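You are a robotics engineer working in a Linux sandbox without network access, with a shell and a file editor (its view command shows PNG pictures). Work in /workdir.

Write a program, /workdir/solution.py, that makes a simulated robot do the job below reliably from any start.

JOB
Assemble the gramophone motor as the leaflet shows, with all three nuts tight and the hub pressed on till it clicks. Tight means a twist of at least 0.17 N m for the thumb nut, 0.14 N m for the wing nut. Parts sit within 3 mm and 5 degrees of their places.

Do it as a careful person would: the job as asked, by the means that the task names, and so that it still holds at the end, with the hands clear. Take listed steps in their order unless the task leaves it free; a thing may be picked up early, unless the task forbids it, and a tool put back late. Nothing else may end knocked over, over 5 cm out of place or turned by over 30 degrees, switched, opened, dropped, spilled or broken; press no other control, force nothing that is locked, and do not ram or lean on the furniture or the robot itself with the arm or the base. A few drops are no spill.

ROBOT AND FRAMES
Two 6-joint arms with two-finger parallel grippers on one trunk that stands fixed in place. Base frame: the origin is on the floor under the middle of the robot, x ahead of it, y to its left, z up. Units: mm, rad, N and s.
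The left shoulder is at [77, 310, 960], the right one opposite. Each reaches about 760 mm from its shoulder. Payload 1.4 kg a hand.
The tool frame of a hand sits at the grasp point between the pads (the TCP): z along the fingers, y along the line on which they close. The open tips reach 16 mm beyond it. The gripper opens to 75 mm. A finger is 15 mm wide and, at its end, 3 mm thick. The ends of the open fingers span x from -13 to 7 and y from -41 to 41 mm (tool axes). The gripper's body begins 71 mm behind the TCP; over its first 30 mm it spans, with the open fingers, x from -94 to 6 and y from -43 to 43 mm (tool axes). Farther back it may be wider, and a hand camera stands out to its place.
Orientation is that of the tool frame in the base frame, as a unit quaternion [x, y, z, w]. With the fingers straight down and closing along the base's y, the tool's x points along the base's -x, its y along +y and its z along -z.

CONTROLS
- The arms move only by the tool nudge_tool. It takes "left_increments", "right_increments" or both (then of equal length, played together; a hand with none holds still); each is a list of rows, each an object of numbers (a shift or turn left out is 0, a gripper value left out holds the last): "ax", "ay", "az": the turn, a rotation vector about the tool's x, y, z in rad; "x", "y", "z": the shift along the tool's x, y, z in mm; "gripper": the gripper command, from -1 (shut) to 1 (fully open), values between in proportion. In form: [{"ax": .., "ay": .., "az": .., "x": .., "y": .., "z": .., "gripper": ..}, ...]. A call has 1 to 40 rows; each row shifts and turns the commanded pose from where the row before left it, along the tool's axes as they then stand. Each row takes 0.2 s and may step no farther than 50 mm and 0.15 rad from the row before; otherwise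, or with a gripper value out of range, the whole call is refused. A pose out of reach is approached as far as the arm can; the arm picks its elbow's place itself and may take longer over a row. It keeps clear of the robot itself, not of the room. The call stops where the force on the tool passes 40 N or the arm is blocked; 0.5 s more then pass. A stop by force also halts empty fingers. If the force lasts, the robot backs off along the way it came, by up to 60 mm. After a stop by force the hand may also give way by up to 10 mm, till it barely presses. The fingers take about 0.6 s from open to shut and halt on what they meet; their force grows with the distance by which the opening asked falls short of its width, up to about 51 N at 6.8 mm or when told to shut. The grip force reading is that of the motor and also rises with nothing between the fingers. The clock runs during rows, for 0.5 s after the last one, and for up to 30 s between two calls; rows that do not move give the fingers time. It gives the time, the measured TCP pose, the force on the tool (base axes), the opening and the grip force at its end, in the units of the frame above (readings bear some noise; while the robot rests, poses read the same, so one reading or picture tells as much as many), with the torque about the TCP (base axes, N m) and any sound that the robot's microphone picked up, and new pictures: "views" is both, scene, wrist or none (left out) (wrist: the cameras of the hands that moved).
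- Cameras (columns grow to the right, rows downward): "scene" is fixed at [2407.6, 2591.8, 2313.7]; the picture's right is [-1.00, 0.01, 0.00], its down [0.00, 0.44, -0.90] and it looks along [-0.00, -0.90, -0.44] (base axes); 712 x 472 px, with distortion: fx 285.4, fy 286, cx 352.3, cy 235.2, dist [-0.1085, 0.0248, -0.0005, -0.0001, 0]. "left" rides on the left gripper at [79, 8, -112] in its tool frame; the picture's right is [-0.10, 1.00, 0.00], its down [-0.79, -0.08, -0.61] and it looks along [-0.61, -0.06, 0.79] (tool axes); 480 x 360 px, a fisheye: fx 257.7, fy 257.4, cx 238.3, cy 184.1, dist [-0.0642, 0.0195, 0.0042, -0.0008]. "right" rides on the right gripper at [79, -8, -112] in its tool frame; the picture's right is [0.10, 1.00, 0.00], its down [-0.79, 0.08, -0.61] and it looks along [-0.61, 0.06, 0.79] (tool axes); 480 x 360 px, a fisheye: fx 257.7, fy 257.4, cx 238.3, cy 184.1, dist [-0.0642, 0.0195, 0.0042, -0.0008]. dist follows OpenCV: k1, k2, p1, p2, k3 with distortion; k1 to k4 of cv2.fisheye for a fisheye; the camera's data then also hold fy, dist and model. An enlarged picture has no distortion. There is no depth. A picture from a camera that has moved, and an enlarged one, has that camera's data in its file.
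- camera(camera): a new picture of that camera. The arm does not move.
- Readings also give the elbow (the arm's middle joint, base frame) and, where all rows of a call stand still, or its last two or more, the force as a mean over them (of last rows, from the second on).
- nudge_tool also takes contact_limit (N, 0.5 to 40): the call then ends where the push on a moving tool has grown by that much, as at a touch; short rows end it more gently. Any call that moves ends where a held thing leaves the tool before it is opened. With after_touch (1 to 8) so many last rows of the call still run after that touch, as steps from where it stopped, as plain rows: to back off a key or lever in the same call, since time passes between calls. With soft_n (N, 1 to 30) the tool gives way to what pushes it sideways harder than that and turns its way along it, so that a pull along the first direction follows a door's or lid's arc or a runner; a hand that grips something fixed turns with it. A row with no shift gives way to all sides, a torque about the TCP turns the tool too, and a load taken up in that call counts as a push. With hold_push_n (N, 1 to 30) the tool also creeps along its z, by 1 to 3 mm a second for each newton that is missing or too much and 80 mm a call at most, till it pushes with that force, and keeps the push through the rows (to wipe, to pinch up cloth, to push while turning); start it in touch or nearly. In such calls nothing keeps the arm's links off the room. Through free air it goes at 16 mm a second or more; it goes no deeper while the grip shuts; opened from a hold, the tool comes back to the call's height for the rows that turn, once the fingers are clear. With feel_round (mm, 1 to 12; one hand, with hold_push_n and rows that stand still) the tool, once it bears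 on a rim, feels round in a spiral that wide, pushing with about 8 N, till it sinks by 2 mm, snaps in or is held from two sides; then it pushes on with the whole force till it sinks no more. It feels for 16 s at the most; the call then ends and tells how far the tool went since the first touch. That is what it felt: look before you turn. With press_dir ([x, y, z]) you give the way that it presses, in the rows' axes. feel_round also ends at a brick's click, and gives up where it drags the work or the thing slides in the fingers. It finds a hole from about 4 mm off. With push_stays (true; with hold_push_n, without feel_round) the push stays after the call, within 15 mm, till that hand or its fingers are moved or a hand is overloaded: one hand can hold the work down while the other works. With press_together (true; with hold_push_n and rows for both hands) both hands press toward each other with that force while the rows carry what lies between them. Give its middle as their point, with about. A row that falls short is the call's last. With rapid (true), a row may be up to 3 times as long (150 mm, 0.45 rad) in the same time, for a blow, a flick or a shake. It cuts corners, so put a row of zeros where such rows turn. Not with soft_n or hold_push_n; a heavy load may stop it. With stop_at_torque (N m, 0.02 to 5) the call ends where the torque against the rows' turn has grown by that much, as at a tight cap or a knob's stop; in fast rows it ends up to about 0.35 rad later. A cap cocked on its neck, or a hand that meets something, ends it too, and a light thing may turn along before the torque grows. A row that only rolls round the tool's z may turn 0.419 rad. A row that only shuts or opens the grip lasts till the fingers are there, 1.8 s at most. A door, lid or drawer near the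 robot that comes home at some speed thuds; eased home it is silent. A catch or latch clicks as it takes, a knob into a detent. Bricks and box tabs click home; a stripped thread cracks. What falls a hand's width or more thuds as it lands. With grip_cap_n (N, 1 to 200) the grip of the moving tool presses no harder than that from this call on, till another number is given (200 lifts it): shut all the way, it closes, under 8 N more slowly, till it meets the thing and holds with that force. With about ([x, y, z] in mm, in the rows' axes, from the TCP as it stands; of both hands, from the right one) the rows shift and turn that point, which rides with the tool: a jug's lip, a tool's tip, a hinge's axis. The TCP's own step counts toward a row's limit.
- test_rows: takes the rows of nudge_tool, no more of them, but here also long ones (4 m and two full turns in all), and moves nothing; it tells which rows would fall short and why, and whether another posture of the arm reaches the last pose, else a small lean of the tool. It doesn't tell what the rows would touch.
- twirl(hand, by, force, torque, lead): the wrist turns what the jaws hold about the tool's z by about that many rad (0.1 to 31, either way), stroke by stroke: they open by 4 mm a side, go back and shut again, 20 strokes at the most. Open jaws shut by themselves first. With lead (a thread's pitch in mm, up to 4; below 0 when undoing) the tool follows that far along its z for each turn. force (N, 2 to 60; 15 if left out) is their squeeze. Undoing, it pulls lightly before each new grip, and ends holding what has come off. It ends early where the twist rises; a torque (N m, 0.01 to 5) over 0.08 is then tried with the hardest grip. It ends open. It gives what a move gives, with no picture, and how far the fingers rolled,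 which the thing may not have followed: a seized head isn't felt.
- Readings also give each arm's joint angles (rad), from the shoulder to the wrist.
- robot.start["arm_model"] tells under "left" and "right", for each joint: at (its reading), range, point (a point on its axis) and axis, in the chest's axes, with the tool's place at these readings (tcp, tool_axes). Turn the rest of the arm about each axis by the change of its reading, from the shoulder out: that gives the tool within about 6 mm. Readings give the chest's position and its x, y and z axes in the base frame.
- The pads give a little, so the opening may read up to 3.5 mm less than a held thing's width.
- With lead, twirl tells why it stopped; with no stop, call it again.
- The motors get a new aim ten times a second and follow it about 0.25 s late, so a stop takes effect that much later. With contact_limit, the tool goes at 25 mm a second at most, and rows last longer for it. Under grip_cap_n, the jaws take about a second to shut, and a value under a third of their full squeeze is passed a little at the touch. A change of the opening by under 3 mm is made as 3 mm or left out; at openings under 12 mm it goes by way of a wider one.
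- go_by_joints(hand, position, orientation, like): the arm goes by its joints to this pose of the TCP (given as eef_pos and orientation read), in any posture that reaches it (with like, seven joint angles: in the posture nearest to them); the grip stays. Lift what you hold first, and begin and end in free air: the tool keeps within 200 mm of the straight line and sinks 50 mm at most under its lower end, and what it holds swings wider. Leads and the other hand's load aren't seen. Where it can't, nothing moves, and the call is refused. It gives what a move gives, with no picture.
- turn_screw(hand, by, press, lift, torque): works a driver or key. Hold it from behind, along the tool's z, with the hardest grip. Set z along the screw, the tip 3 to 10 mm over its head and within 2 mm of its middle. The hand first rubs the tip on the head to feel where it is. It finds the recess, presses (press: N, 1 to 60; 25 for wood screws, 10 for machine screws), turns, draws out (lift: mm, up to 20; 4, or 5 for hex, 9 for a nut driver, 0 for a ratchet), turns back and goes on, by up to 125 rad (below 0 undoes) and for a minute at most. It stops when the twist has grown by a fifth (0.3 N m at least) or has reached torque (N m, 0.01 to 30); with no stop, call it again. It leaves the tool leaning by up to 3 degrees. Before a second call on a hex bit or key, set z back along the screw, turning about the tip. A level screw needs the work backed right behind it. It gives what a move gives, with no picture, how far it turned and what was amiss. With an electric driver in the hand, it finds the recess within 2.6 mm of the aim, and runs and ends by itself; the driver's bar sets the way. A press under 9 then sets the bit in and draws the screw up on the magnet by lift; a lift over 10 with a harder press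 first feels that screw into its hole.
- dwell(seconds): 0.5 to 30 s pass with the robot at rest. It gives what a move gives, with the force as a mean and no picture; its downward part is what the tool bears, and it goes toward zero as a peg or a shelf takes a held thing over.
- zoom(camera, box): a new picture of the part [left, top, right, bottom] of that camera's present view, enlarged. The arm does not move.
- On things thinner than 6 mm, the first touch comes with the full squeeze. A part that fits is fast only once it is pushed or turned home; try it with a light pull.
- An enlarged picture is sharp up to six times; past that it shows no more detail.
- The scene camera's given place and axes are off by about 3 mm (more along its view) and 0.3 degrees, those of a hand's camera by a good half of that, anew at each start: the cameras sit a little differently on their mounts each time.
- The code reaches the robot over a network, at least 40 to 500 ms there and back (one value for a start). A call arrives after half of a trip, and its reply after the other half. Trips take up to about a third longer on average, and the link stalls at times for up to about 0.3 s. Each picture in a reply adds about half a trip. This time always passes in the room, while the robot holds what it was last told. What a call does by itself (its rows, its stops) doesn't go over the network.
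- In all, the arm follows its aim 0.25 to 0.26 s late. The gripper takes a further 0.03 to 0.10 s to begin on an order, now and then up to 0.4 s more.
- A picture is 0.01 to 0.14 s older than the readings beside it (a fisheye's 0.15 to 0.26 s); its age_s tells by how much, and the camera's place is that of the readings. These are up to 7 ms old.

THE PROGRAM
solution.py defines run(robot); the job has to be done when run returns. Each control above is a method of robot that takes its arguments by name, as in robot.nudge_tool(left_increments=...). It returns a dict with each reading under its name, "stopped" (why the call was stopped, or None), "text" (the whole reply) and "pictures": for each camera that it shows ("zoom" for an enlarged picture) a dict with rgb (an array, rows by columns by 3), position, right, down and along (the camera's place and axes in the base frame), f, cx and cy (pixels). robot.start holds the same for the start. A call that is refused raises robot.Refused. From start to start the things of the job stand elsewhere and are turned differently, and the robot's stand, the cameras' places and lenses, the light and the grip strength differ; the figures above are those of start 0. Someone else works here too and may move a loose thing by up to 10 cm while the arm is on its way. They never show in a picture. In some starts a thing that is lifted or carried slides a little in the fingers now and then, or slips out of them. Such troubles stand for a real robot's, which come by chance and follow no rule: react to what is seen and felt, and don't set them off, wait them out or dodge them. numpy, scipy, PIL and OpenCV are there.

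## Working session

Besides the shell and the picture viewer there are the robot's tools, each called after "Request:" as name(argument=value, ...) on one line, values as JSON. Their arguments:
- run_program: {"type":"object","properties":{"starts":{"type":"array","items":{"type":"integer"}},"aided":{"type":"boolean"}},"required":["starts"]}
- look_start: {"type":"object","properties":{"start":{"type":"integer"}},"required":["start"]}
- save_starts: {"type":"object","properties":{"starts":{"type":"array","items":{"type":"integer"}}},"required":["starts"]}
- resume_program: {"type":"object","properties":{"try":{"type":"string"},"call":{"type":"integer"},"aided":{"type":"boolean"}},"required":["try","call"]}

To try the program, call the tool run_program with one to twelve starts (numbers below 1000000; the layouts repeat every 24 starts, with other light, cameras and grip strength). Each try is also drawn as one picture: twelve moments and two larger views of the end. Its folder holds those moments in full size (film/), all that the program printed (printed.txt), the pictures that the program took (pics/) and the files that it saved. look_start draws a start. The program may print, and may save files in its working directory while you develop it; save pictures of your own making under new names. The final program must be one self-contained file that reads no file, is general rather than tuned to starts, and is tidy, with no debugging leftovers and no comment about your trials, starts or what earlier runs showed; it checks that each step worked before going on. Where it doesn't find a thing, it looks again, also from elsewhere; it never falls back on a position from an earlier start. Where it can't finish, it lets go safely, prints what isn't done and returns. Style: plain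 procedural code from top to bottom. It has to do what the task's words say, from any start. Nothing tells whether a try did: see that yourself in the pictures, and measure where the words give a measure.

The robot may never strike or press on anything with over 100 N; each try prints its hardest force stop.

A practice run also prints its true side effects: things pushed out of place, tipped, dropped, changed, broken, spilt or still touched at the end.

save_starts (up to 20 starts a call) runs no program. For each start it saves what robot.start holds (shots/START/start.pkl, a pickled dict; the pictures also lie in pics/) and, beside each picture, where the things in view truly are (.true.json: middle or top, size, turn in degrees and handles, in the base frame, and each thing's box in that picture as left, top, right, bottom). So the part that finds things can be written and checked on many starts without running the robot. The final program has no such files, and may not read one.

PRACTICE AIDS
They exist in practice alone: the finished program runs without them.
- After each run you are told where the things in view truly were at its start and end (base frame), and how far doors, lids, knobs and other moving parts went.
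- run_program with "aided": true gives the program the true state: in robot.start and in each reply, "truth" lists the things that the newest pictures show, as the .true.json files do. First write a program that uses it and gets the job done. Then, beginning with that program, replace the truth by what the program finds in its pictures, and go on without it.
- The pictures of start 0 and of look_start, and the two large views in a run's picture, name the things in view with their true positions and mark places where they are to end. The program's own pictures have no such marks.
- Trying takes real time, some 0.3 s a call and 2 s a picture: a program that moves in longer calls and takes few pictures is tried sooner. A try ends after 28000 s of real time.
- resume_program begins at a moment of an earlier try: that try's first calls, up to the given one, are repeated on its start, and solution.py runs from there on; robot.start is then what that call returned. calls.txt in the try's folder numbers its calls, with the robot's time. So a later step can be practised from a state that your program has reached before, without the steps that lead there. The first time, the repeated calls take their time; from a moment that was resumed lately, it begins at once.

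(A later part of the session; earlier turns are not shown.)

```bash
cd /workdir && ls src old | head -80 && cat mk.sh && wc -l src/[1-8][0-9]_*.py && for s in 193 194 195 196 198; do echo == $s; grep -E "DROP|RESULT|SKIPPED" runs/055_start$s*/printed.txt | cut -c1-200; done
```

```text
old:
solution_051.py
src_035
src_037
src_038
src_039
src_040
src_048
src_050
src_051

src:
10_math.py
20_solids.py
25_things.py
30_vision.py
40_arm.py
50_survey.py
55_finding.py
60_grips.py
70_handling.py
75_fastening.py
80_job.py
base0.py
devhook.py
eng0.py
exp1.py
exp10.py
exp11.py
exp12.py
exp13.py
exp14.py
exp15.py
exp16.py
exp17.py
exp18.py
exp19.py
exp2.py
exp20.py
exp21.py
exp22.py
exp23.py
exp24.py
exp25.py
exp26.py
exp27.py
exp28.py
exp29.py
exp3.py
exp4.py
exp5.py
exp6.py
exp7.py
exp8.py
exp9.py
first.py
full.py
#!/bin/bash
# ./mk.sh            final build;  ./mk.sh expN [state.pkl]   dev build
cd /workdir
cat src/[1-8][0-9]_*.py > solution.py
if [ -n "$1" ]; then
  cat src/devhook.py >> solution.py
  if [ -n "$2" ]; then python3 -c "
import base64,zlib,sys
print('STATE=',repr(base64.b64encode(zlib.compress(open('$2','rb').read(),9)).decode()))" >> solution.py; fi
  cat src/$1.py >> solution.py
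fi
python3 -m py_compile solution.py && wc -l solution.py
   137 src/10_math.py
   197 src/20_solids.py
   194 src/25_things.py
   213 src/30_vision.py
   409 src/40_arm.py
   120 src/50_survey.py
   380 src/55_finding.py
   352 src/60_grips.py
   394 src/70_handling.py
    96 src/75_fastening.py
   116 src/80_job.py
  2608 total
== 193
[84 t=182 r=379/147] DROP barrel [220. 271.  32.]
[129 t=245 r=492/249] RESULT barrel ok 45 calls
[139 t=261 r=515/271] DROP spindle [  62. -125.   81.]
[169 t=303 r=594/342] RESULT spindle ok 30 calls
[179 t=317 r=615/361] DROP second wheel [  96. -146.   63.]
[225 t=368 r=721/462] RESULT second wheel ok 46 calls
[432 t=661 r=1400/1125] DROP right thumb nut [ -2. -99. 113.]
SKIPPED right thumb nut the right thumb nut lies where no grip reaches it
[471 t=721 r=1472/1181] RESULT right thumb nut FAIL 39 calls
[484 t=748 r=1509/1211] DROP pawl [-99.  43.  20.]
[542 t=811 r=1629/1326] RESULT pawl ok 58 calls
[552 t=830 r=1656/1352] DROP ratchet [  7.  56. 119.]
[673 t=998 r=2126/1796] RESULT ratchet ok 121 calls
[694 t=1049 r=2185/1837] DROP wing nut [-88.  35.  10.]
[799 t=1227 r=2686/2313] RESULT wing nut ok 105 calls
[807 t=1240 r=2702/2327] DROP hub [130.  20.  76.]
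[841 t=1290 r=2803/2423] RESULT hub ok 34 calls
== 194
[85 t=159 r=338/142] DROP barrel [ 51.  93. 134.]
[149 t=231 r=486/284] RESULT barrel ok 64 calls
[235 t=334 r=694/483] DROP brake [  27. -238.   89.]
[298 t=436 r=866/622] RESULT brake ok 63 calls
[510 t=808 r=1795/1535] DROP pawl [-28.  30. 112.]
SKIPPED pawl dev cap on search
[606 t=968 r=2010/1664] RESULT pawl FAIL 96 calls
[615 t=982 r=2033/1685] DROP ratchet [127. 128.  42.]
[649 t=1022 r=2105/1750] RESULT ratchet ok 34 calls
[661 t=1062 r=2161/1790] DROP wing nut [-63. 161.  65.]
[758 t=1237 r=2612/2222] RESULT wing nut ok 97 calls
[774 t=1256 r=2640/2249] DROP hub [  2. -29. 113.]
[813 t=1303 r=2734/2334] RESULT hub ok 39 calls
== 195
[132 t=199 r=430/250] DROP second wheel [ 33. -36. 115.]
[180 t=270 r=564/369] RESULT second wheel ok 48 calls
[245 t=344 r=707/508] DROP left pillar [  24. -200.   54.]
[346 t=492 r=958/733] RESULT left pillar ok 101 calls
[530 t=810 r=1725/1480] DROP pawl [-90.  15.  39.]
SKIPPED pawl the pawl could not be brought to its place
[708 t=1276 r=2411/1953] RESULT pawl FAIL 178 calls
== 196
[85 t=150 r=318/131] DROP barrel [-65. 166.  45.]
[127 t=203 r=446/252] RESULT barrel ok 42 calls
[136 t=215 r=464/269] DROP spindle [ 104. -219.   83.]
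== 198
[96 t=191 r=369/168] DROP barrel [ 48.  96. 131.]
[151 t=270 r=546/324] RESULT barrel ok 55 calls
[199 t=330 r=656/430] DROP second wheel [  85. -123.   67.]
```

```bash
cd /workdir && mkdir -p old/src_055 && cp src/[1-8][0-9]_*.py old/src_055/ && cat src/70_handling.py src/80_job.py
```

```text
# ---------------------------------------------------------------- looking at parts

PLAIN, DIM = 0.33, 0.12     # scores of a part that shows well, and of one in the hand's shadow


def blockers_of(name):
    return standing_things([name])


def refit(hand, name, reach, turn=0.0):
    """Looks at a part that lies within reach mm, and so many rad about its axis, of where it was seen.
    Gives how well it shows there."""
    thing, blockers = job.things[name], blockers_of(name)
    view = look(hand, middle_of(thing.solid, thing.pose), size_of(thing.solid) + 2 * reach + 15)
    guesses = [thing.pose @ spin(angle) for angle in np.linspace(-turn, turn, 2 * int(turn / 0.06) + 1)]
    guess = sweep(view, thing.solid, guesses, reach, 0.5, blockers)[0]
    spread = (2 + reach / 2, 2 + reach / 2, 1.5, 0.01, 0.01, 0.05 + turn)
    result = fit([view], thing.solid, guess, spread, blockers=blockers, prior=thing.pose)
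    if result.score > PLAIN:
        thing.pose = nearest_like(thing, result.pose, thing.pose)
    return result.score


def refit_held():
    """Measures how the part sits in the fingers. Tells whether it was seen there. A picture tells
    little about its distance, so it is taken to have stayed in place unless it plainly has not."""
    held, pads = job.held, np.array([0, 0, 10.0])
    thing = job.things[held.name]
    axes = rot([0, np.arctan2(held.pose[0, 2], held.pose[2, 2]), 0])
    m, options = thing.solid, dict(pivot=pads, prior=held.pose, axes=axes)
    view = in_tool_frame(look(held.hand, middle_of(m, tool_pose(held.hand) @ held.pose), size_of(m) + 25))
    free = fit([view], m, held.pose, (3, 0.7, 3, 0.01, 0.1, 0.1), search=2.5, **options)
    if free.score < 0.35 or not alike(thing, free.pose, held.pose, 2, 0.05):
        down = -tool_pose(held.hand)[2, :3]
        guesses = [turned(held.pose, rot([0, angle, 0]), pads) for angle in np.arange(-0.6, 0.61, 0.06)]
        guesses += [pose(p=drop * down) @ held.pose for drop in np.arange(5, min(size_of(m) / 2, 36), 5)]
        other = best_fit([view], m, sweep(view, m, guesses, 10, 0.6)[:3], (6, 1, 6, 0.02, 0.3, 0.2), **options)
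        free = other if other.score > free.score + 0.08 else free
    firm = fit([view], m, free.pose, (0.2, 0.2, 0.2, 0.002, 0.003, 0.1), search=1, **options)
    result = firm if firm.score > free.score - 0.06 else free
    if result.score > 0.25:
        moved = middle_of(m, result.pose) - middle_of(m, held.pose)
        ray = unit(middle_of(m, result.pose) - view.camera[:3, 3])
        too_far = max(0, moved @ ray - 1 - 2 * np.linalg.norm(np.cross(moved, ray)))
        held.pose = nearest_like(thing, pose(p=-too_far * ray) @ result.pose, held.pose)
    return result.score > 0.25


def bed_offset(hand, point, before=None, doubt=1.0):
    """Where the bed truly lies in the frame that the readings give, as seen around a point.
    before is what a picture from nearly the same place has shown, doubt how many mm that may be off."""
    view, bed = look(hand, point * [0.8, 0.7, 0.6], 220), assembly()
    hiding = standing_things([name for name, thing in job.things.items() if thing.fixed] + ['board'])
    if job.held is not None:
        hiding.append((swollen(job.things[job.held.name].solid, 1.5), view.tool @ job.held.pose))
    if before is not None:
        spread = doubt * np.array([1, 1, 0.7, 0.003, 0.003, 0.006])
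        result = fit([view], bed, before, spread, pivot=point, blockers=hiding)
        return result.pose if result.score > 0.3 else before
    options = dict(pivot=point, blockers=hiding, search=2.5, prior=np.eye(4))
    guesses = [twist(np.r_[0, 0, 0, 0, 0, yaw], point) for yaw in (-0.015, 0, 0.015)]
    spread = (4, 4, 3, 0.01, 0.01, 0.012)
    result = best_fit([view], bed, [np.eye(4), sweep(view, bed, guesses, 14, 0.8, hiding)[0]], spread, **options)
    result = thorough_fit([view], bed, result.pose, spread, [(0, 4, 0), (4, 0, 0)], **options)
    return result.pose if result.score > 0.3 else np.eye(4)


def over_post(thing, T):
    return np.linalg.norm((T - thing.seat)[:2, 3]) < 8 and T[2, 2] > 0.95


def is_raised(name):
    """Tells whether the part is on its stand or on its post."""
    return stand_of(name) is not None or over_post(job.things[name], job.things[name].pose)


def upright_on_seat(thing):
    """The part's seat, turned as the part is if that may be any way."""
    return thing.seat if len(thing.likes) == 1 else pose(p=thing.seat[:3, 3]) @ spin(heading(thing.pose))


def still_there(hand, name, turn):
    """Looks at a part from above. Tells whether it lies as was thought, within so many rad;
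    if not, finds how it lies."""
    thing, before = job.things[name], job.things[name].pose
    middle = middle_of(thing.solid, before)
    if is_raised(name) or name == 'bridge':
        seen = refit(hand, name, 16) > PLAIN
    else:
        result = identify(hand, [name], middle)
        seen = result is not None and (result.merit > LIKELY or alike(thing, result.pose, before, 10, 10 * DEG))
        thing.pose = nearest_like(thing, result.pose, before) if seen else before
    if not seen:
        find_again(name, middle)
    return seen and alike(thing, thing.pose, before, 18, turn)


def is_behind_motor(hand, tool, name):
    """Tells whether the motor hides a loose part from a hand at that pose."""
    thing = job.things[name]
    return not is_raised(name) and share_hidden(hand, tool, middle_of(thing.solid, thing.pose)) > 0.3


def come_over(hand, name, above, gap, turn):
    """Takes the hand to a pose above a part. Tells whether that lies as was thought, within so many rad.
    A part that the motor hides from there is looked at from the side first."""
    if not is_behind_motor(hand, above, name):
        travel(hand, above, gap)
        return still_there(hand, name, turn)
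    x, y, level = middle_of(job.things[name].solid, job.things[name].pose)
    look_over(hand, x, y, 0, 200, level)
    if not still_there(hand, name, turn):
        return False
    travel(hand, above, gap)
    return True


def height_on_post(hand, name):
    """Measures how a part sits on its post. Gives how far it is over its seat, or None if it is not there."""
    thing = job.things[name]
    seat = thing.pose = upright_on_seat(thing)
    place, blockers = bed_offset(hand, seat[:3, 3] + thing.rise * UP) @ seat, blockers_of(name)
    view = look(hand, middle_of(thing.solid, place), size_of(thing.solid) + 30)
    spread = (0.5, 0.5, 1, 0.005, 0.005, 0.003 + 0.1 * (size_of(thing.solid) < 60))
    results = [fit([view], thing.solid, shift(0, 0, lift) @ place, spread, blockers=blockers, search=1.2)
               for lift in np.arange(0, min(thing.rise, 24), 2.0)]
    best = max(results, key=lambda result: result.score - 0.03 * (result is not results[0]))
    thing.pose = seat @ inv(place) @ best.pose
    return thing.pose[2, 3] - seat[2, 3] if best.score > 0.25 else None


def checked_height(hand, name, limit):
    """The part's height on its post; if it seems to be over the limit or missing, as seen from other sides too."""
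    thing, sights = job.things[name], []
    middle = middle_of(thing.solid, thing.seat)
    for turn in (None, 0.4, -0.4):
        if turn is not None:
            look_from(hand, viewpoint(hand, middle, bearing(hand, middle) + turn, 15 * DEG, 200))
        height = height_on_post(hand, name)
        if height is not None:
            sights.append((height, thing.pose))
            if height < limit:
                break
    height, thing.pose = min(sights, key=lambda sight: sight[0], default=(None, thing.pose))
    return height


# ---------------------------------------------------------------- taking and putting

FEELING_STEPS = [(0, 0), (0, 0), (1.3, 0), (-1.3, 0), (0, 0), (0, 1.3), (0, -1.3), (2.6, 0), (-2.6, 0)]


def close_on(name, move):
    """Brings the open fingers round the part and shuts them. Tells whether they hold it.
    Tips that are to end on the floor are steered into place a little above it."""
    thing, hand, heights = job.things[name], move.hand, relief(standing_things([name]), 0)
    points = hand_points(gap_of(hand))
    planned, seen = (clearance(heights, apply(T @ move.grip, points)) for T in (move.start, thing.pose))
    hover = np.clip(3 - min(planned, seen), 2, 4.5) if planned < 2.5 or seen < 1.5 else 0
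    goal = shift(0, 0, hover) @ thing.pose @ move.grip
    for _ in range(4):
        steer(hand, goal, gain=0.8)
        miss = abs(miss_of(hand, goal)[:3])
        if miss.max() > 9 or (miss.max() > 3 and np.linalg.norm(job.reading[hand + '_ft_force']) > 15):
            return False
        if (miss < (1.5, 1.5, max(1, move.bite / 5))).all():
            break
    if hover:
        steer(hand, goal, drop=hover + np.clip(max(planned, seen), 0, 4), push=1.5, stride=3)
    set_gap(hand, 0, grip_cap_n=move.squeeze)
    if not -min(5, move.width / 2) < gap_of(hand) - move.width < 3:
        return False
    within = inv(tool_pose(hand)) @ thing.pose
    closing = (thing.pose[:3, :3].T @ (thing.pose @ move.grip)[:3, 1])
    within = turned(within, turn_onto(within[:3, :3] @ closing, (0, 1, 0)), apply(within, move.centre))
    job.held = SimpleNamespace(hand=hand, name=name, width=move.width, gap=gap_of(hand),
                               pose=shift(0, -apply(within, move.centre)[1], 0) @ within)
    thing.pose = None
    return True


def reach_for(name, move):
    """Takes the open hand over a part and looks at it. Tells whether the planned grip still suits it."""
    thing, hand, heights = job.things[name], move.hand, relief(standing_things([name]), 0)
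    thing.pose, points = move.start, hand_points(min(move.width + 12, FULL_GAP))
    if not come_over(hand, name, thing.pose @ move.grip @ shift(0, 0, -48), min(move.width + 20, FULL_GAP), 9 * DEG):
        return False
    tool = shift(0, 0, (move.start - thing.pose)[2, 3]) @ thing.pose @ move.grip
    return headroom(tool, points, heights) > -4 and not near_trunk(hand, tool, points, 0)


def take(name, move):
    """Grips the part where it lies. Tells whether that worked."""
    thing, hand, gap = job.things[name], move.hand, move.width + 14
    if not reach_for(name, move):
        return False
    approach = (30, 5 if gap < FULL_GAP else move.bite + 6)
    glide(hand, [thing.pose @ move.grip @ shift(0, 0, -back) for back in approach], stride=14, gap=gap)
    in_place = is_behind_motor(hand, tool_pose(hand), name) or refit(hand, name, 4) > DIM
    if not (in_place and close_on(name, move)):
        open_and_leave(hand, gap)
        return False
    if stand_of(name):
        del job.things[stand_of(name)].load[name]
    return True


def height_over(hand, goal):
    return -miss_of(hand, goal)[2]


def slack_of(hand):
    """How far the command lies under the one that would just hold the tool where it is."""
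    return (aim_for(hand, tool_pose(hand)) - job.aims[hand])[2, 3]


def ease(hand):
    """Takes the push off the tool. Gives how far it moves sideways with that."""
    before = tool_pose(hand)
    glide(hand, [before], stride=15)
    return np.linalg.norm(miss_of(hand, before)[:2])


def touch_down(goal, rise, depth):
    """Lowers the held part squarely till it is depth mm on its post or bears on something. Tells if it went on."""
    hand = job.held.hand
    for _ in range(6):
        steer(hand, level_with(hand, goal), drop=np.clip(height_over(hand, goal) - rise - 2.5, 0.3, 6))
        if slack_of(hand) > 14:
            return False
        if np.linalg.norm(miss_of(hand, goal)[:2]) < 0.7 and height_over(hand, goal) < rise + 5:
            break
    steer(hand, level_with(hand, goal), drop=np.clip(height_over(hand, goal) - rise + depth, 3, 12), push=1.5, stride=3)
    if rise - depth < height_over(hand, goal) < rise - 1.2:
        steer(hand, tool_pose(hand), push=1.5, stride=3)
    return height_over(hand, goal) < rise - depth


def miss_on_tip(seat, bed, doubt):
    """Looks at the held part and at its post. Gives the height of the part's foot, and the shift
    and the turn that would take it onto the post's tip."""
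    held, rise = job.held, job.things[job.held.name].rise
    refit_held()
    T = tool_pose(held.hand) @ held.pose
    tip = shift(0, 0, rise) @ bed_offset(held.hand, seat[:3, 3] + rise * UP, bed, doubt) @ seat
    return T[2, 3], untwist(tip @ inv(T), T[:3, 3])


def thread_on(seat, bed):
    """Brings the held part onto its post and lowers it. Tells whether it went on far enough to be let go.
    Where a small part bears on the tip, both are equally far from the camera, so a picture shows the miss.
    A nut that can sink only a little is first set on the tip, to feel how high that is."""
    held, hand, thing = job.held, job.held.hand, job.things[job.held.name]
    tip, small, play = seat[:3, 3] + thing.rise * UP, size_of(thing.solid) < 150, thing.rise - thing.thread
    doubt, shallow = 1.0 if small else 0.3, play < 8
    above = shift(0, 0, thing.rise + 9) @ bed @ seat @ inv(held.pose)
    if np.linalg.norm(miss_of(hand, above)[:2]) > 3 and height_over(hand, above) > 7:
        steer(hand, level_with(hand, above), gain=0.8)
    steer(hand, above, gain=0.8)
    bed = bed_offset(hand, tip, bed, doubt)
    place, touched = bed @ seat, False
    ray = unit(tip - apply(tool_pose(hand), mount_of(hand)[:3, 3]))
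    ahead = unit(ray * [1, 1, 0])
    for attempt, (along, across) in enumerate([(0, 3.8)] * shallow + FEELING_STEPS):
        offset = along * ahead + across * np.cross(UP, ahead)
        goal = pose(p=offset) @ place @ inv(held.pose)
        sunk = touch_down(goal, thing.rise, np.clip(play / 3, 3, 7)) and (touched or not shallow)
        if sunk and not shallow and lower(shift(0, 0, thing.thread) @ goal) < max(3, play - 15):
            return True
        level, miss = miss_on_tip(seat, bed, doubt)
        if sunk and shallow and np.linalg.norm(np.cross(miss[:3] - play * UP, ray)) < 1.2 + 0.15 * attempt:
            return ease(hand) < 3.5
        if miss[2] > 9:
            return False
        if miss[2] > -9:
            miss[:3] += offset - small * np.clip(miss[2] * ray[2] / (ray[2] ** 2 + 0.04), -5, 5) * ray
            higher = small * np.clip(level - place[2, 3] - thing.rise + 0.5, -4 if shallow and not touched else 0, 4)
            step = np.r_[np.clip(miss[:2], -4, 4), higher, 0, 0, miss[5]]
            place, touched = twist((0.6 if touched else 1) * step, place[:3, 3]) @ place, True
        low = tool_pose(hand)
        glide(hand, [low, shift(0, 0, 12 + 5 * (not small) + 4 * sunk) @ low], stride=5)
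        if sunk and shallow and height_over(hand, low) < 3:
            return True
    return False


def wiggle(hand, point, turn):
    """Rocks the hand a little about a point, and turns it to and fro about the upright there."""
    A, pivot = job.aims[hand], apply(job.read_poses[hand] @ inv(tool_pose(hand)), point)
    phases = np.arange(1, 9) * np.pi / 4
    send(hand, [twist(np.r_[0, 0, 0, 0.012 * out[:2], turn * out[1]], pivot) @ A for out in spokes(phases)] + [A])


def lower(goal):
    """Lowers the held part along its post till it bears; where it sticks, it is pushed and rocked. The stages
    are short, so that it cannot shoot down when it comes free. Tells how far it is then above the goal."""
    held, hand, pushes = job.held, job.held.hand, [3, 5, 7]
    for level in np.arange(0, height_over(hand, goal) - 1.5, 28)[::-1]:
        stage, lag = shift(0, 0, level) @ goal, 10 if level else 2
        glide(hand, [level_with(hand, goal), stage], stride=6, push=1.5)
        while pushes and height_over(hand, stage) > lag:
            send(hand, steps_between(job.aims[hand], aim_for(hand, stage, pushes.pop(0)), 4))
            if height_over(hand, stage) > lag:
                wiggle(hand, apply(tool_pose(hand), held.pose[:3, 3]), 0.1 if is_round(job.things[held.name]) else 0.01)
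        if height_over(hand, stage) > lag:
            break
    if slack_of(hand) > 14:
        ease(hand)
    return height_over(hand, goal)


def put_on_post(name, seat):
    """Threads the held part onto its post and lowers it till it bears. Tells whether it may be let go."""
    thing, held, hand = job.things[name], job.held, job.held.hand
    aside = -55 if name == 'bridge' else 0
    hand_there = apply(seat @ inv(held.pose), hand_points(gap_of(hand)))
    over = max(thing.rise + 14, 6 - clearance(relief(standing_things(), 8), hand_there))
    travel(hand, shift(aside, 0, over) @ seat @ inv(held.pose))
    refit_held()
    bed = bed_offset(hand, seat[:3, 3] + thing.rise * UP)
    if aside:
        glide(hand, [shift(0, 0, over) @ bed @ seat @ inv(held.pose)], stride=12)
    if thread_on(seat, bed):
        return True
    glide(hand, [tool_pose(hand), shift(0, 0, over) @ bed @ seat @ inv(held.pose)], stride=6)
    return False


def set_down(T):
    """Lowers the held part to the board, about as the pose T says."""
    held, hand = job.held, job.held.hand
    travel(hand, shift(0, 0, 35) @ T @ inv(held.pose))
    refit_held()
    goal = T @ inv(held.pose)
    goal = shift(0, 0, BOARD_TOP - apply(goal, carried_points(hand))[:, 2].min()) @ goal
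    steer(hand, shift(0, 0, 5) @ goal, gain=1, stride=8)
    steer(hand, level_with(hand, goal), drop=4 + height_over(hand, goal), stride=3)


def open_and_leave(hand, gap):
    """Eases the hand, sets the fingers and draws them back along their length."""
    ease(hand)
    set_gap(hand, gap, grip_cap_n=FIRM)
    glide(hand, [tool_pose(hand) @ shift(0, 0, -48)], stride=10)


def let_go(T):
    """Opens the fingers just enough, and lifts the hand off the part, which is left at T."""
    held, job.held = job.held, None
    job.things[held.name].pose = T
    open_and_leave(held.hand, held.width + 9)


def draw_along(hand, way):
    """Shifts the hand along the floor, as far as it goes easily."""
    end = pose(p=way) @ tool_pose(hand)
    for _ in range(8):
        way_left = np.linalg.norm(miss_of(hand, end)[:2])
        if way_left < 3 or np.linalg.norm((job.aims[hand] - job.read_poses[hand])[:2, 3]) > 35:
            break
        steer(hand, level_with(hand, end), gain=min(1, 15 / way_left))


def drag(name):
    """Draws a part that no grip reaches to a better place, under the shut fingertips."""
    thing = job.things[name]
    planned = thing.pose = on_floor(name, thing.pose)
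    plan = plan_drag(name)
    if plan is None:
        raise Stuck(f'the {name} lies where no grip reaches it')
    hand = plan.hand
    if not come_over(hand, name, plan.tool @ shift(0, 0, -45), 0, 25 * DEG):
        return
    start = pose(p=middle_of(thing.solid, thing.pose) - middle_of(thing.solid, planned)) @ plan.tool
    glide(hand, [shift(0, 0, 15) @ start], stride=10)
    for height in (9, 5):
        steer(hand, shift(0, 0, height) @ start, gain=0.9)
    steer(hand, level_with(hand, start), drop=height_over(hand, start), push=2.5)
    draw_along(hand, plan.way)
    thing.pose = pose(p=(tool_pose(hand) - start)[:3, 3] * [1, 1, 0]) @ thing.pose
    glide(hand, [tool_pose(hand), shift(0, 0, 40) @ tool_pose(hand)], stride=10)


def lay_aside():
    """Sets the held part down as it is, on a free spot of the board."""
    held, thing = job.held, job.things[job.held.name]
    spot = np.r_[free_spots(size_of(thing.solid) / 2, reliefs(held.name)[0])[1 if held.hand == 'left' else 2], 0]
    T = tool_pose(held.hand) @ held.pose
    T = pose(rot((bearing(held.hand, spot) - bearing(held.hand, T[:3, 3])) * UP) @ T[:3, :3], spot)
    T = lowered(thing.solid, T, BOARD_TOP)
    set_down(T)
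    let_go(T)


# ---------------------------------------------------------------- the job

def begin(robot):
    job.robot, job.held, job.clicked = robot, None, False
    note_reading(robot.start)
    job.aims = dict(job.read_poses)
    job.mounts = {hand: inv(job.aims[hand]) @ camera_pose(robot.start['pictures'][hand]) for hand in HANDS}
    job.lenses = {hand: dict(robot.start['pictures'][hand], rgb=None, mount=job.mounts[hand]) for hand in HANDS}
    job.parked = {hand: False for hand in HANDS}
    job.first_guess, job.errors, job.sights = shift(-450, 0, -750), np.zeros(54), []
    update_estimate(0)
    parts, stands = make_parts(), make_stands()
    job.parts, job.stands, job.things = list(parts), list(stands), {**parts, **stands}
    for name, m in (('bed', make_bed()), ('board', make_board()), ('unexplored', make_unexplored())):
        job.things[name] = SimpleNamespace(solid=m, pose=np.eye(4), fixed=name == 'bed')


def make_move(name, move):
    """Takes a part to a stop on the way, or onto its post. Tells whether it was left on the post."""
    hand, failures, was_raised = move.hand, job.things[name].failures, is_raised(name)
    failures.append(move.start @ move.grip)         # a grip counts as failed till it has moved the part
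    if not take(name, move):
        return False
    if move.squeeze == LIGHT:
        draw_along(hand, (move.goal - move.start)[:3, 3])
        failures.clear()
        let_go(tool_pose(hand) @ job.held.pose)
        return False
    glide(hand, [tool_pose(hand), shift(0, 0, 45) @ tool_pose(hand)], stride=9)
    failures.clear()
    if was_raised:
        refit_held()                                # if it has slid, it may not be clear of its peg yet
    if move.rest is not None:
        set_down(move.goal)
        let_go(move.rest)
        return False
    job.clicked = False
    if not (put_on_post(name, move.goal) or put_on_post(name, move.goal)):
        lay_aside()
        return False
    if name == 'hub':
        press_home()
    let_go(move.goal)
    return True


def after_slip(name, move):
    """Frees the hand that has lost a part. Tells whether that was over its post; if not, finds it."""
    thing, held, job.held = job.things[name], job.held, None
    T = tool_pose(held.hand) @ held.pose
    open_and_leave(held.hand, held.width + 9)
    if over_post(thing, T):
        thing.pose = move.goal
    else:
        find_again(name, middle_of(thing.solid, T))
    return over_post(thing, T)


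def is_seated(hand, name):
    """Looks at a part that was left on its post, and screws it down if it is a nut."""
    thing = job.things[name]
    height = checked_height(hand, name, thing.thread + 2.5)
    if thing.thread and height is not None and height < thing.thread + 2.5:
        height = checked_height(screw_down(name), name, 3)
        if height is None or height > 4.5:
            raise Stuck(f'the {name} is tight, but not seen on its seat')
        return True
    if height is None:
        find_again(name, thing.seat[:3, 3])
        return False
    if name == 'hub' and not job.clicked:
        return False
    return height < 2.5 and (len(thing.likes) > 1 or abs(wrap(heading(thing.pose) - heading(thing.seat))) < 3.5 * DEG)


def fit_part(name):
    """Brings a part to its seat, move by move."""
    thing = job.things[name]
    for attempt in range(30):
        move = plan_move(name)
        if move is None:
            look_again(name, 0.5 * (-1) ** attempt)
            move = plan_move(name)
        if move is None:
            drag(name)
            continue
        try:
            on_post = make_move(name, move)
        except Slipped as trouble:
            print('Mishap:', trouble)
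            on_post = after_slip(name, move)
        if on_post and is_seated(move.hand, name):
            thing.pose, thing.fixed = upright_on_seat(thing), True
            return
    raise Stuck(f'the {name} could not be brought to its place')


def run(robot):
    begin(robot)
    try:
        survey()
        for name in job.parts:
            fit_part(name)
            print('Done:', name)
        print('The motor is assembled.')
    except Exception as trouble:        # whatever it is, the hands have to be cleared
        print('Stopped:', repr(trouble))
        print('Not done:', ', '.join(name for name in job.parts if not job.things[name].fixed))
    for last_step in [lay_aside] * (job.held is not None) + [lambda: park('left'), lambda: park('right')]:
        try:
            last_step()
        except (Stuck, Slipped, robot.Refused) as trouble:
            job.held = None
            print('While clearing the hands:', trouble)
```

```bash
cd /workdir && cat tmp/g tmp/f; ls runs | tail -12; awk '/DROP pawl/{f=1} f' runs/055_start195*/printed.txt | cut -c1-170 | head -90
```

```text
#!/bin/bash
# g RUN from to pattern [width]
tmp/f $1 $2 $3 400 | grep -E "$4" | sed -E 's/ t=[0-9]+//; s/identify (left|right) \[[^]]*\] \[[^]]*\]/id \1/; s/TRUE \[[^]]*\] //; s/ +/ /g' | cut -c1-${5:-170}
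#!/bin/bash
# f run a b
awk -F'[][ ]' -v a=$2 -v b=$3 '$2>=a && $2<=b' /workdir/runs/$1/printed.txt | sed 's/ r=[0-9/]*//; s/; the commanded pose is now the measured one//; s/  */ /g; s/\[ /[/g' | cut -c1-${4:-220}
051_start187
051_start188
052_start169
053_start169
055_start181
055_start192
055_start193
055_start194
055_start195
055_start196
055_start197
055_start198
[530 t=810 r=1725/1480] DROP pawl [-90.  15.  39.]
Mishap: dropped
[533 t=814 r=1727/1482] FIND pawl [-89.33  22.93  43.64]
Looking for the pawl
[534 t=816 r=1728/1484]   travel right miss [ 1.3 -2.2  0.6 -0.1 -0.1 -0.3] gap 74.5 
[535 t=816 r=1729/1484] ov166 spots [(-60, -8), (42, -148), (2, -164), (-46, -124), (-44, 122)]
[536 t=816 r=1731/1485]   ov167 identify right ['pawl'] [-60.  -8.   0.] -> True (pawl merit 0.49 score 0.65 [-62.6 -16.3   3.7] head 96 tilt 89 TRUE [-62. -14.   5.] d [
[536 t=816 r=1731/1485] AFTER SLIP pawl False
[536 t=816 r=1731/1485] checkpoint found_pawl
[536 t=816 r=1734/1485] PLAN pawl right cost 6.9 leans 26 26 from [-62.65 -16.31   4.19] w26 to SLIDE [-30.   0.]
[537 t=822 r=1737/1488]   travel right miss [ 1.8  0.8  3.6  0.3 -0.8 -0.1] gap 45.5 
[538 t=822 r=1740/1489]   ov168 identify right ['pawl'] [-62.65 -16.31   4.19] -> True (pawl merit 0.34 score 0.43 [-63.9 -14.4   5.3] head 95 tilt 92 TRUE [-62. -14.   5
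[540 t=826 r=1743/1492]   ov169 refit right pawl score 0.17/281 moved [ 1.8 -0.5 -1.4  0.2 -0.   3.4] [-63.9 -14.4   5.3] head 95 tilt 92 TRUE [-62. -14.   5.] d [ 2.  0.
[541 t=827 r=1744/1492]     steer drop 0.0 miss [ 0.2  0.2 -0.3 -0.   0.   0.1] z 23.0 slack -0.7 Fz 0.7
[542 t=829 r=1748/1496]     steer drop 4.5 miss [-0.3 -0.5  2.8  0.1 -0.2 -0.1] z 19.9 slack 5.1 Fz 2.8
[543 t=831 r=1755/1504]   took pawl True gap 24.4 grip force 7.5
[544 t=833 r=1760/1509]     steer drop 0.0 miss [-19.2  -0.3   0.7  -0.2   0.6   0.2] z 19.8 slack 5.0 Fz 0.9
[545 t=833 r=1766/1514] STOPPED stopped in row 2 (right hand): the held thing left the tool; the commanded pose is now the measured one
Mishap: the pawl slipped out
[548 t=838 r=1771/1519] FIND pawl [-78.06  -9.8    4.59]
Looking for the pawl
[549 t=840 r=1772/1521]   travel right miss [ 2.9 -0.   1.1  0.2 -0.3 -0.2] gap 75.0 
[550 t=840 r=1773/1521] ov170 spots [(-64, -14), (-50, -122), (0, -162), (40, -130), (-48, 114)]
[551 t=840 r=1774/1522]   ov171 identify right ['pawl'] [-64. -14.   0.] -> True (pawl merit 0.55 score 0.57 [-63.1 -11.5   3.3] head 82 tilt 90 TRUE [-63.  -9.   5.] d [
[551 t=840 r=1774/1522] AFTER SLIP pawl False
[551 t=840 r=1774/1522] checkpoint found_pawl
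[551 t=840 r=1777/1522] PLAN pawl left cost 10.5 leans 30 30 from [-63.14 -11.45   3.77] w26 to SLIDE [-30.   0.]
[553 t=850 r=1783/1528]   travel left miss [ 1.   1.  -1.4 -0.  -0.2 -0.1] gap 46.1 
[554 t=850 r=1785/1528]   ov172 identify left ['pawl'] [-63.14 -11.45   3.77] -> True (pawl merit 0.40 score 0.45 [-64.5  -9.2   5.6] head 81 tilt 96 TRUE [-63.  -9.   5.
[554 t=850 r=1785/1528]   took pawl False gap 46.1 grip force 0.0
[554 t=850 r=1787/1528] PLAN pawl right cost 10.7 leans 34 34 from [-64.54  -9.23   5.64] w26 to SLIDE [-30.   0.]
[556 t=860 r=1794/1535]   travel right miss [ 0.  -0.1 -3.9  0.  -0.1 -0.4] gap 46.1 
[557 t=860 r=1797/1536]   ov173 identify right ['pawl'] [-64.54  -9.23   5.64] -> True (pawl merit 0.35 score 0.41 [-64.9  -8.6   4.4] head 86 tilt 94 TRUE [-63.  -9.   5
[559 t=864 r=1800/1539]   ov174 refit right pawl score 0.14/256 moved [ 2.1 -1.2 -1.  -0.1 -0.  -0.1] [-64.9  -8.6   4.4] head 86 tilt 94 TRUE [-63.  -9.   5.] d [ 2. -0.
[560 t=865 r=1802/1540]     steer drop 0.0 miss [ 0.2  0.2 -0.  -0.1 -0.1  0.1] z 24.7 slack 1.0 Fz 1.0
[561 t=867 r=1807/1546]     steer drop 4.8 miss [-1.5 -1.2  0.6 -0.3  0.5 -0.3] z 24.1 slack 11.5 Fz 6.2
[565 t=874 r=1825/1563]   took pawl False gap 40.0 grip force 0.0
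[565 t=874 r=1827/1563] PLAN pawl right cost 13.0 leans 39 39 from [-64.87  -8.65   4.44] w26 to SLIDE [-30.   0.]
[566 t=878 r=1829/1566]   travel right miss [ 1.6  0.5 -0.1 -0.3 -0.3  0. ] gap 46.1 
[567 t=878 r=1833/1566]   ov175 identify right ['pawl'] [-64.87  -8.65   4.44] -> True (pawl merit 0.27 score 0.32 [-62.   -0.2   5. ] head 90 tilt 102 TRUE [-60.   2.   
[567 t=878 r=1833/1566]   took pawl False gap 46.1 grip force 0.0
[567 t=878 r=1835/1566] PLAN pawl left cost 14.2 leans 43 43 from [-62.    -0.15   4.95] w26 to SLIDE [-55.   0.]
[569 t=889 r=1842/1573]   travel left miss [-0.9  1.4 -2.   0.2 -0.2 -0.3] gap 46.1 
[570 t=889 r=1843/1573]   ov176 identify left ['pawl'] [-62.    -0.15   4.95] -> True (pawl merit 0.53 score 0.60 [-66.9   3.5   4.7] head 90 tilt 109 TRUE [-60.   2.   5
[572 t=891 r=1846/1575]   ov177 refit left pawl score 0.30/269 moved [-2.1  1.2  1.2  0.2  1.1  1.2] [-66.9   3.5   4.7] head 90 tilt 109 TRUE [-60.   2.   5.] d [ 7. -2.
[573 t=892 r=1846/1576]     steer drop 0.0 miss [ 1.3 -1.   0.4 -0.2 -0.  -0. ] z 25.7 slack 0.6 Fz 1.4
[574 t=894 r=1850/1580]     steer drop 3.9 miss [ 0.2  0.5  3.5  0.1 -0.1  0.2] z 22.6 slack 8.3 Fz 3.8
[578 t=901 r=1867/1597]   took pawl False gap 40.0 grip force 0.1
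[578 t=901 r=1868/1597] PLAN pawl NONE [-66.9   3.5   4.7] head 90 tilt 109 TRUE [-60.   2.   5.] d [ 7. -2.  0.] yaw -90.0 tilt 90
[580 t=909 r=1873/1601]   travel right miss [ 3.4  4.  -3.  -3.6  5.4 -0.2] gap 75.0 
[581 t=909 r=1876/1602]   ov178 identify right ['pawl'] [-66.93   3.52   4.67] -> True (pawl merit 0.35 score 0.58 [-61.8   2.9   3.7] head 89 tilt 89 TRUE [-60.   2.   5
[581 t=909 r=1878/1602] PLAN pawl right cost 14.5 leans 26 26 from [-61.8    2.92   4.22] w26 to SLIDE [-30.   0.]
[582 t=915 r=1882/1605]   travel right miss [-0.4  0.7  1.6  0.  -0.5 -0.2] gap 46.1 
[583 t=915 r=1886/1606]   ov179 identify right ['pawl'] [-61.8    2.92   4.22] -> True (pawl merit 0.32 score 0.54 [-69.9   0.8   5.9] head 88 tilt 23 TRUE [-60.   2.   5
[583 t=915 r=1886/1606]   took pawl False gap 46.1 grip force 0.1
[583 t=915 r=1900/1606] PLAN pawl right cost 6.5 leans 21 21 from [-69.89   0.8    7.36] w26 to SLIDE [-15.   0.]
[584 t=930 r=1908/1614]   travel right miss [-0.  -0.2 -1.5 -0.1 -0.2  0.2] gap 46.1 
[585 t=930 r=1911/1615]   ov180 identify right ['pawl'] [-69.89   0.8    7.36] -> True (pawl merit 0.34 score 0.43 [-62.    1.9   5.2] head 92 tilt 93 TRUE [-60.   2.   5
[585 t=930 r=1911/1615]   took pawl False gap 46.1 grip force 0.1
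[585 t=930 r=1913/1615] PLAN pawl right cost 15.5 leans 52 52 from [-62.01   1.92   5.22] w26 to SLIDE [-21.21 -21.21]
[586 t=936 r=1917/1618]   travel right miss [-0.5 -0.   1.3  0.4 -0.2 -0.2] gap 46.1 
[587 t=936 r=1920/1619]   ov181 identify right ['pawl'] [-62.01   1.92   5.22] -> True (pawl merit 0.46 score 0.51 [-63.3   2.7   5.4] head 96 tilt 98 TRUE [-60.   2.   5
[589 t=940 r=1923/1622]   ov182 refit right pawl score 0.22/269 moved [-2.7 -2.6 -0.2 -0.2  0.6 -2.5] [-63.3   2.7   5.4] head 96 tilt 98 TRUE [-60.   2.   5.] d [ 3. -1.
[590 t=941 r=1924/1623]     steer drop 0.0 miss [ 0.8 -0.2  0.3  0.4  0.1 -0.1] z 20.3 slack 0.1 Fz 0.5
[591 t=943 r=1928/1626]     steer drop 5.2 miss [-1.3 -1.8  3.4 -0.5  0.3  0. ] z 17.2 slack 8.3 Fz 2.5
[593 t=945 r=1937/1635] STOPPED stopped in row 2 (right hand): the held thing left the tool; the commanded pose is now the measured one
[595 t=948 r=1940/1638]   took pawl False gap 40.0 grip force 0.1
[595 t=948 r=1942/1638] PLAN pawl left cost 12.6 leans 32 32 from [-63.29   2.69   5.41] w26 to SLIDE [-30.   0.]
[597 t=957 r=1948/1644]   travel left miss [ 3.3  1.4  1.3 -0.1 -0.4  0.2] gap 46.1 
[598 t=957 r=1951/1644]   ov183 identify left ['pawl'] [-63.29   2.69   5.41] -> True (pawl merit 0.38 score 0.47 [-62.9  10.3   4.5] head 89 tilt 75 TRUE [-60.  11.   5.
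[598 t=957 r=1951/1644]   took pawl False gap 46.1 grip force 0.0
[598 t=957 r=1953/1644] PLAN pawl right cost 11.4 leans 39 39 from [-62.91  10.33   5.95] w26 to SLIDE [-21.21  21.21]
[600 t=968 r=1959/1651]   travel right miss [-0.6 -0.2 -3.5 -0.4 -0.  -0.2] gap 46.1 
[601 t=968 r=1962/1651]   ov184 identify right ['pawl'] [-62.91  10.33   5.95] -> True (pawl merit 0.38 score 0.49 [-66.1  12.6   5.4] head 92 tilt 65 TRUE [-60.  11.   5
[601 t=968 r=1962/1651]   took pawl False gap 46.1 grip force 0.1
[601 t=968 r=1975/1651] PLAN pawl right cost 8.2 leans 30 30 from [-66.14  12.61   6.41] w26 to SLIDE [-21.21  21.21]
[602 t=984 r=1984/1660]   travel right miss [ 0.1  1.6 -0.9 -0.1  0.2  0.1] gap 46.1 
[603 t=984 r=1987/1661]   ov185 identify right ['pawl'] [-66.14  12.61   6.41] -> True (pawl merit 0.36 score 0.48 [-61.7  10.4   4.4] head 92 tilt 76 TRUE [-60.  11.   5
[603 t=984 r=1987/1661]   took pawl False gap 46.1 grip force 0.2
[603 t=984 r=1989/1661] PLAN pawl right cost 15.2 leans 26 26 from [-61.68  10.41   5.9 ] w26 to SLIDE [-55.   0.]
[604 t=990 r=1992/1664]   travel right miss [ 0.6 -0.5 -0.4 -0.   0.6  0.3] gap 46.1 
[605 t=990 r=1996/1665]   ov186 identify right ['pawl'] [-61.68  10.41   5.9 ] -> True (pawl merit 0.41 score 0.51 [-59.3   9.    4. ] head 90 tilt 78 TRUE [-60.  11.   5
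[607 t=994 r=1999/1668]   ov187 refit right pawl score 0.09/178 moved [-0.8  0.4 -2.9 -0.2 -0.   0.7] [-59.3   9.    4. ] head 90 tilt 78 TRUE [-60.  11.   5.] d [-1.  2.
[610 t=998 r=2001/1670]   took pawl False gap 40.0 grip force 0.1
[610 t=998 r=2003/1670] PLAN pawl left cost 17.8 leans 38 38 from [-59.34   8.97   5.52] w26 to SLIDE [-55.   0.]
[612 t=1006 r=2008/1675]   travel left miss [ 2.   1.3 -3.3  0.2 -0.1  0.2] gap 46.1 
[613 t=1006 r=2011/1676]   ov188 identify left ['pawl'] [-59.34   8.97   5.52] -> True (pawl merit 0.39 score 0.46 [-63.9  11.4   4.8] head 94 tilt 116 TRUE [-60.  11.   
[613 t=1006 r=2011/1676]   took pawl False gap 46.1 grip force 0.0
[613 t=1006 r=2014/1676] PLAN pawl NONE [-63.9  11.4   4.8] head 94 tilt 116 TRUE [-60.  11.   5.] d [ 4. -0.  0.] yaw -90.0 tilt 90
[615 t=1017 r=2020/1682]   travel right miss [-0.2 -0.7 -1.2 -0.1  0.2 -0.2] gap 75.0 
```

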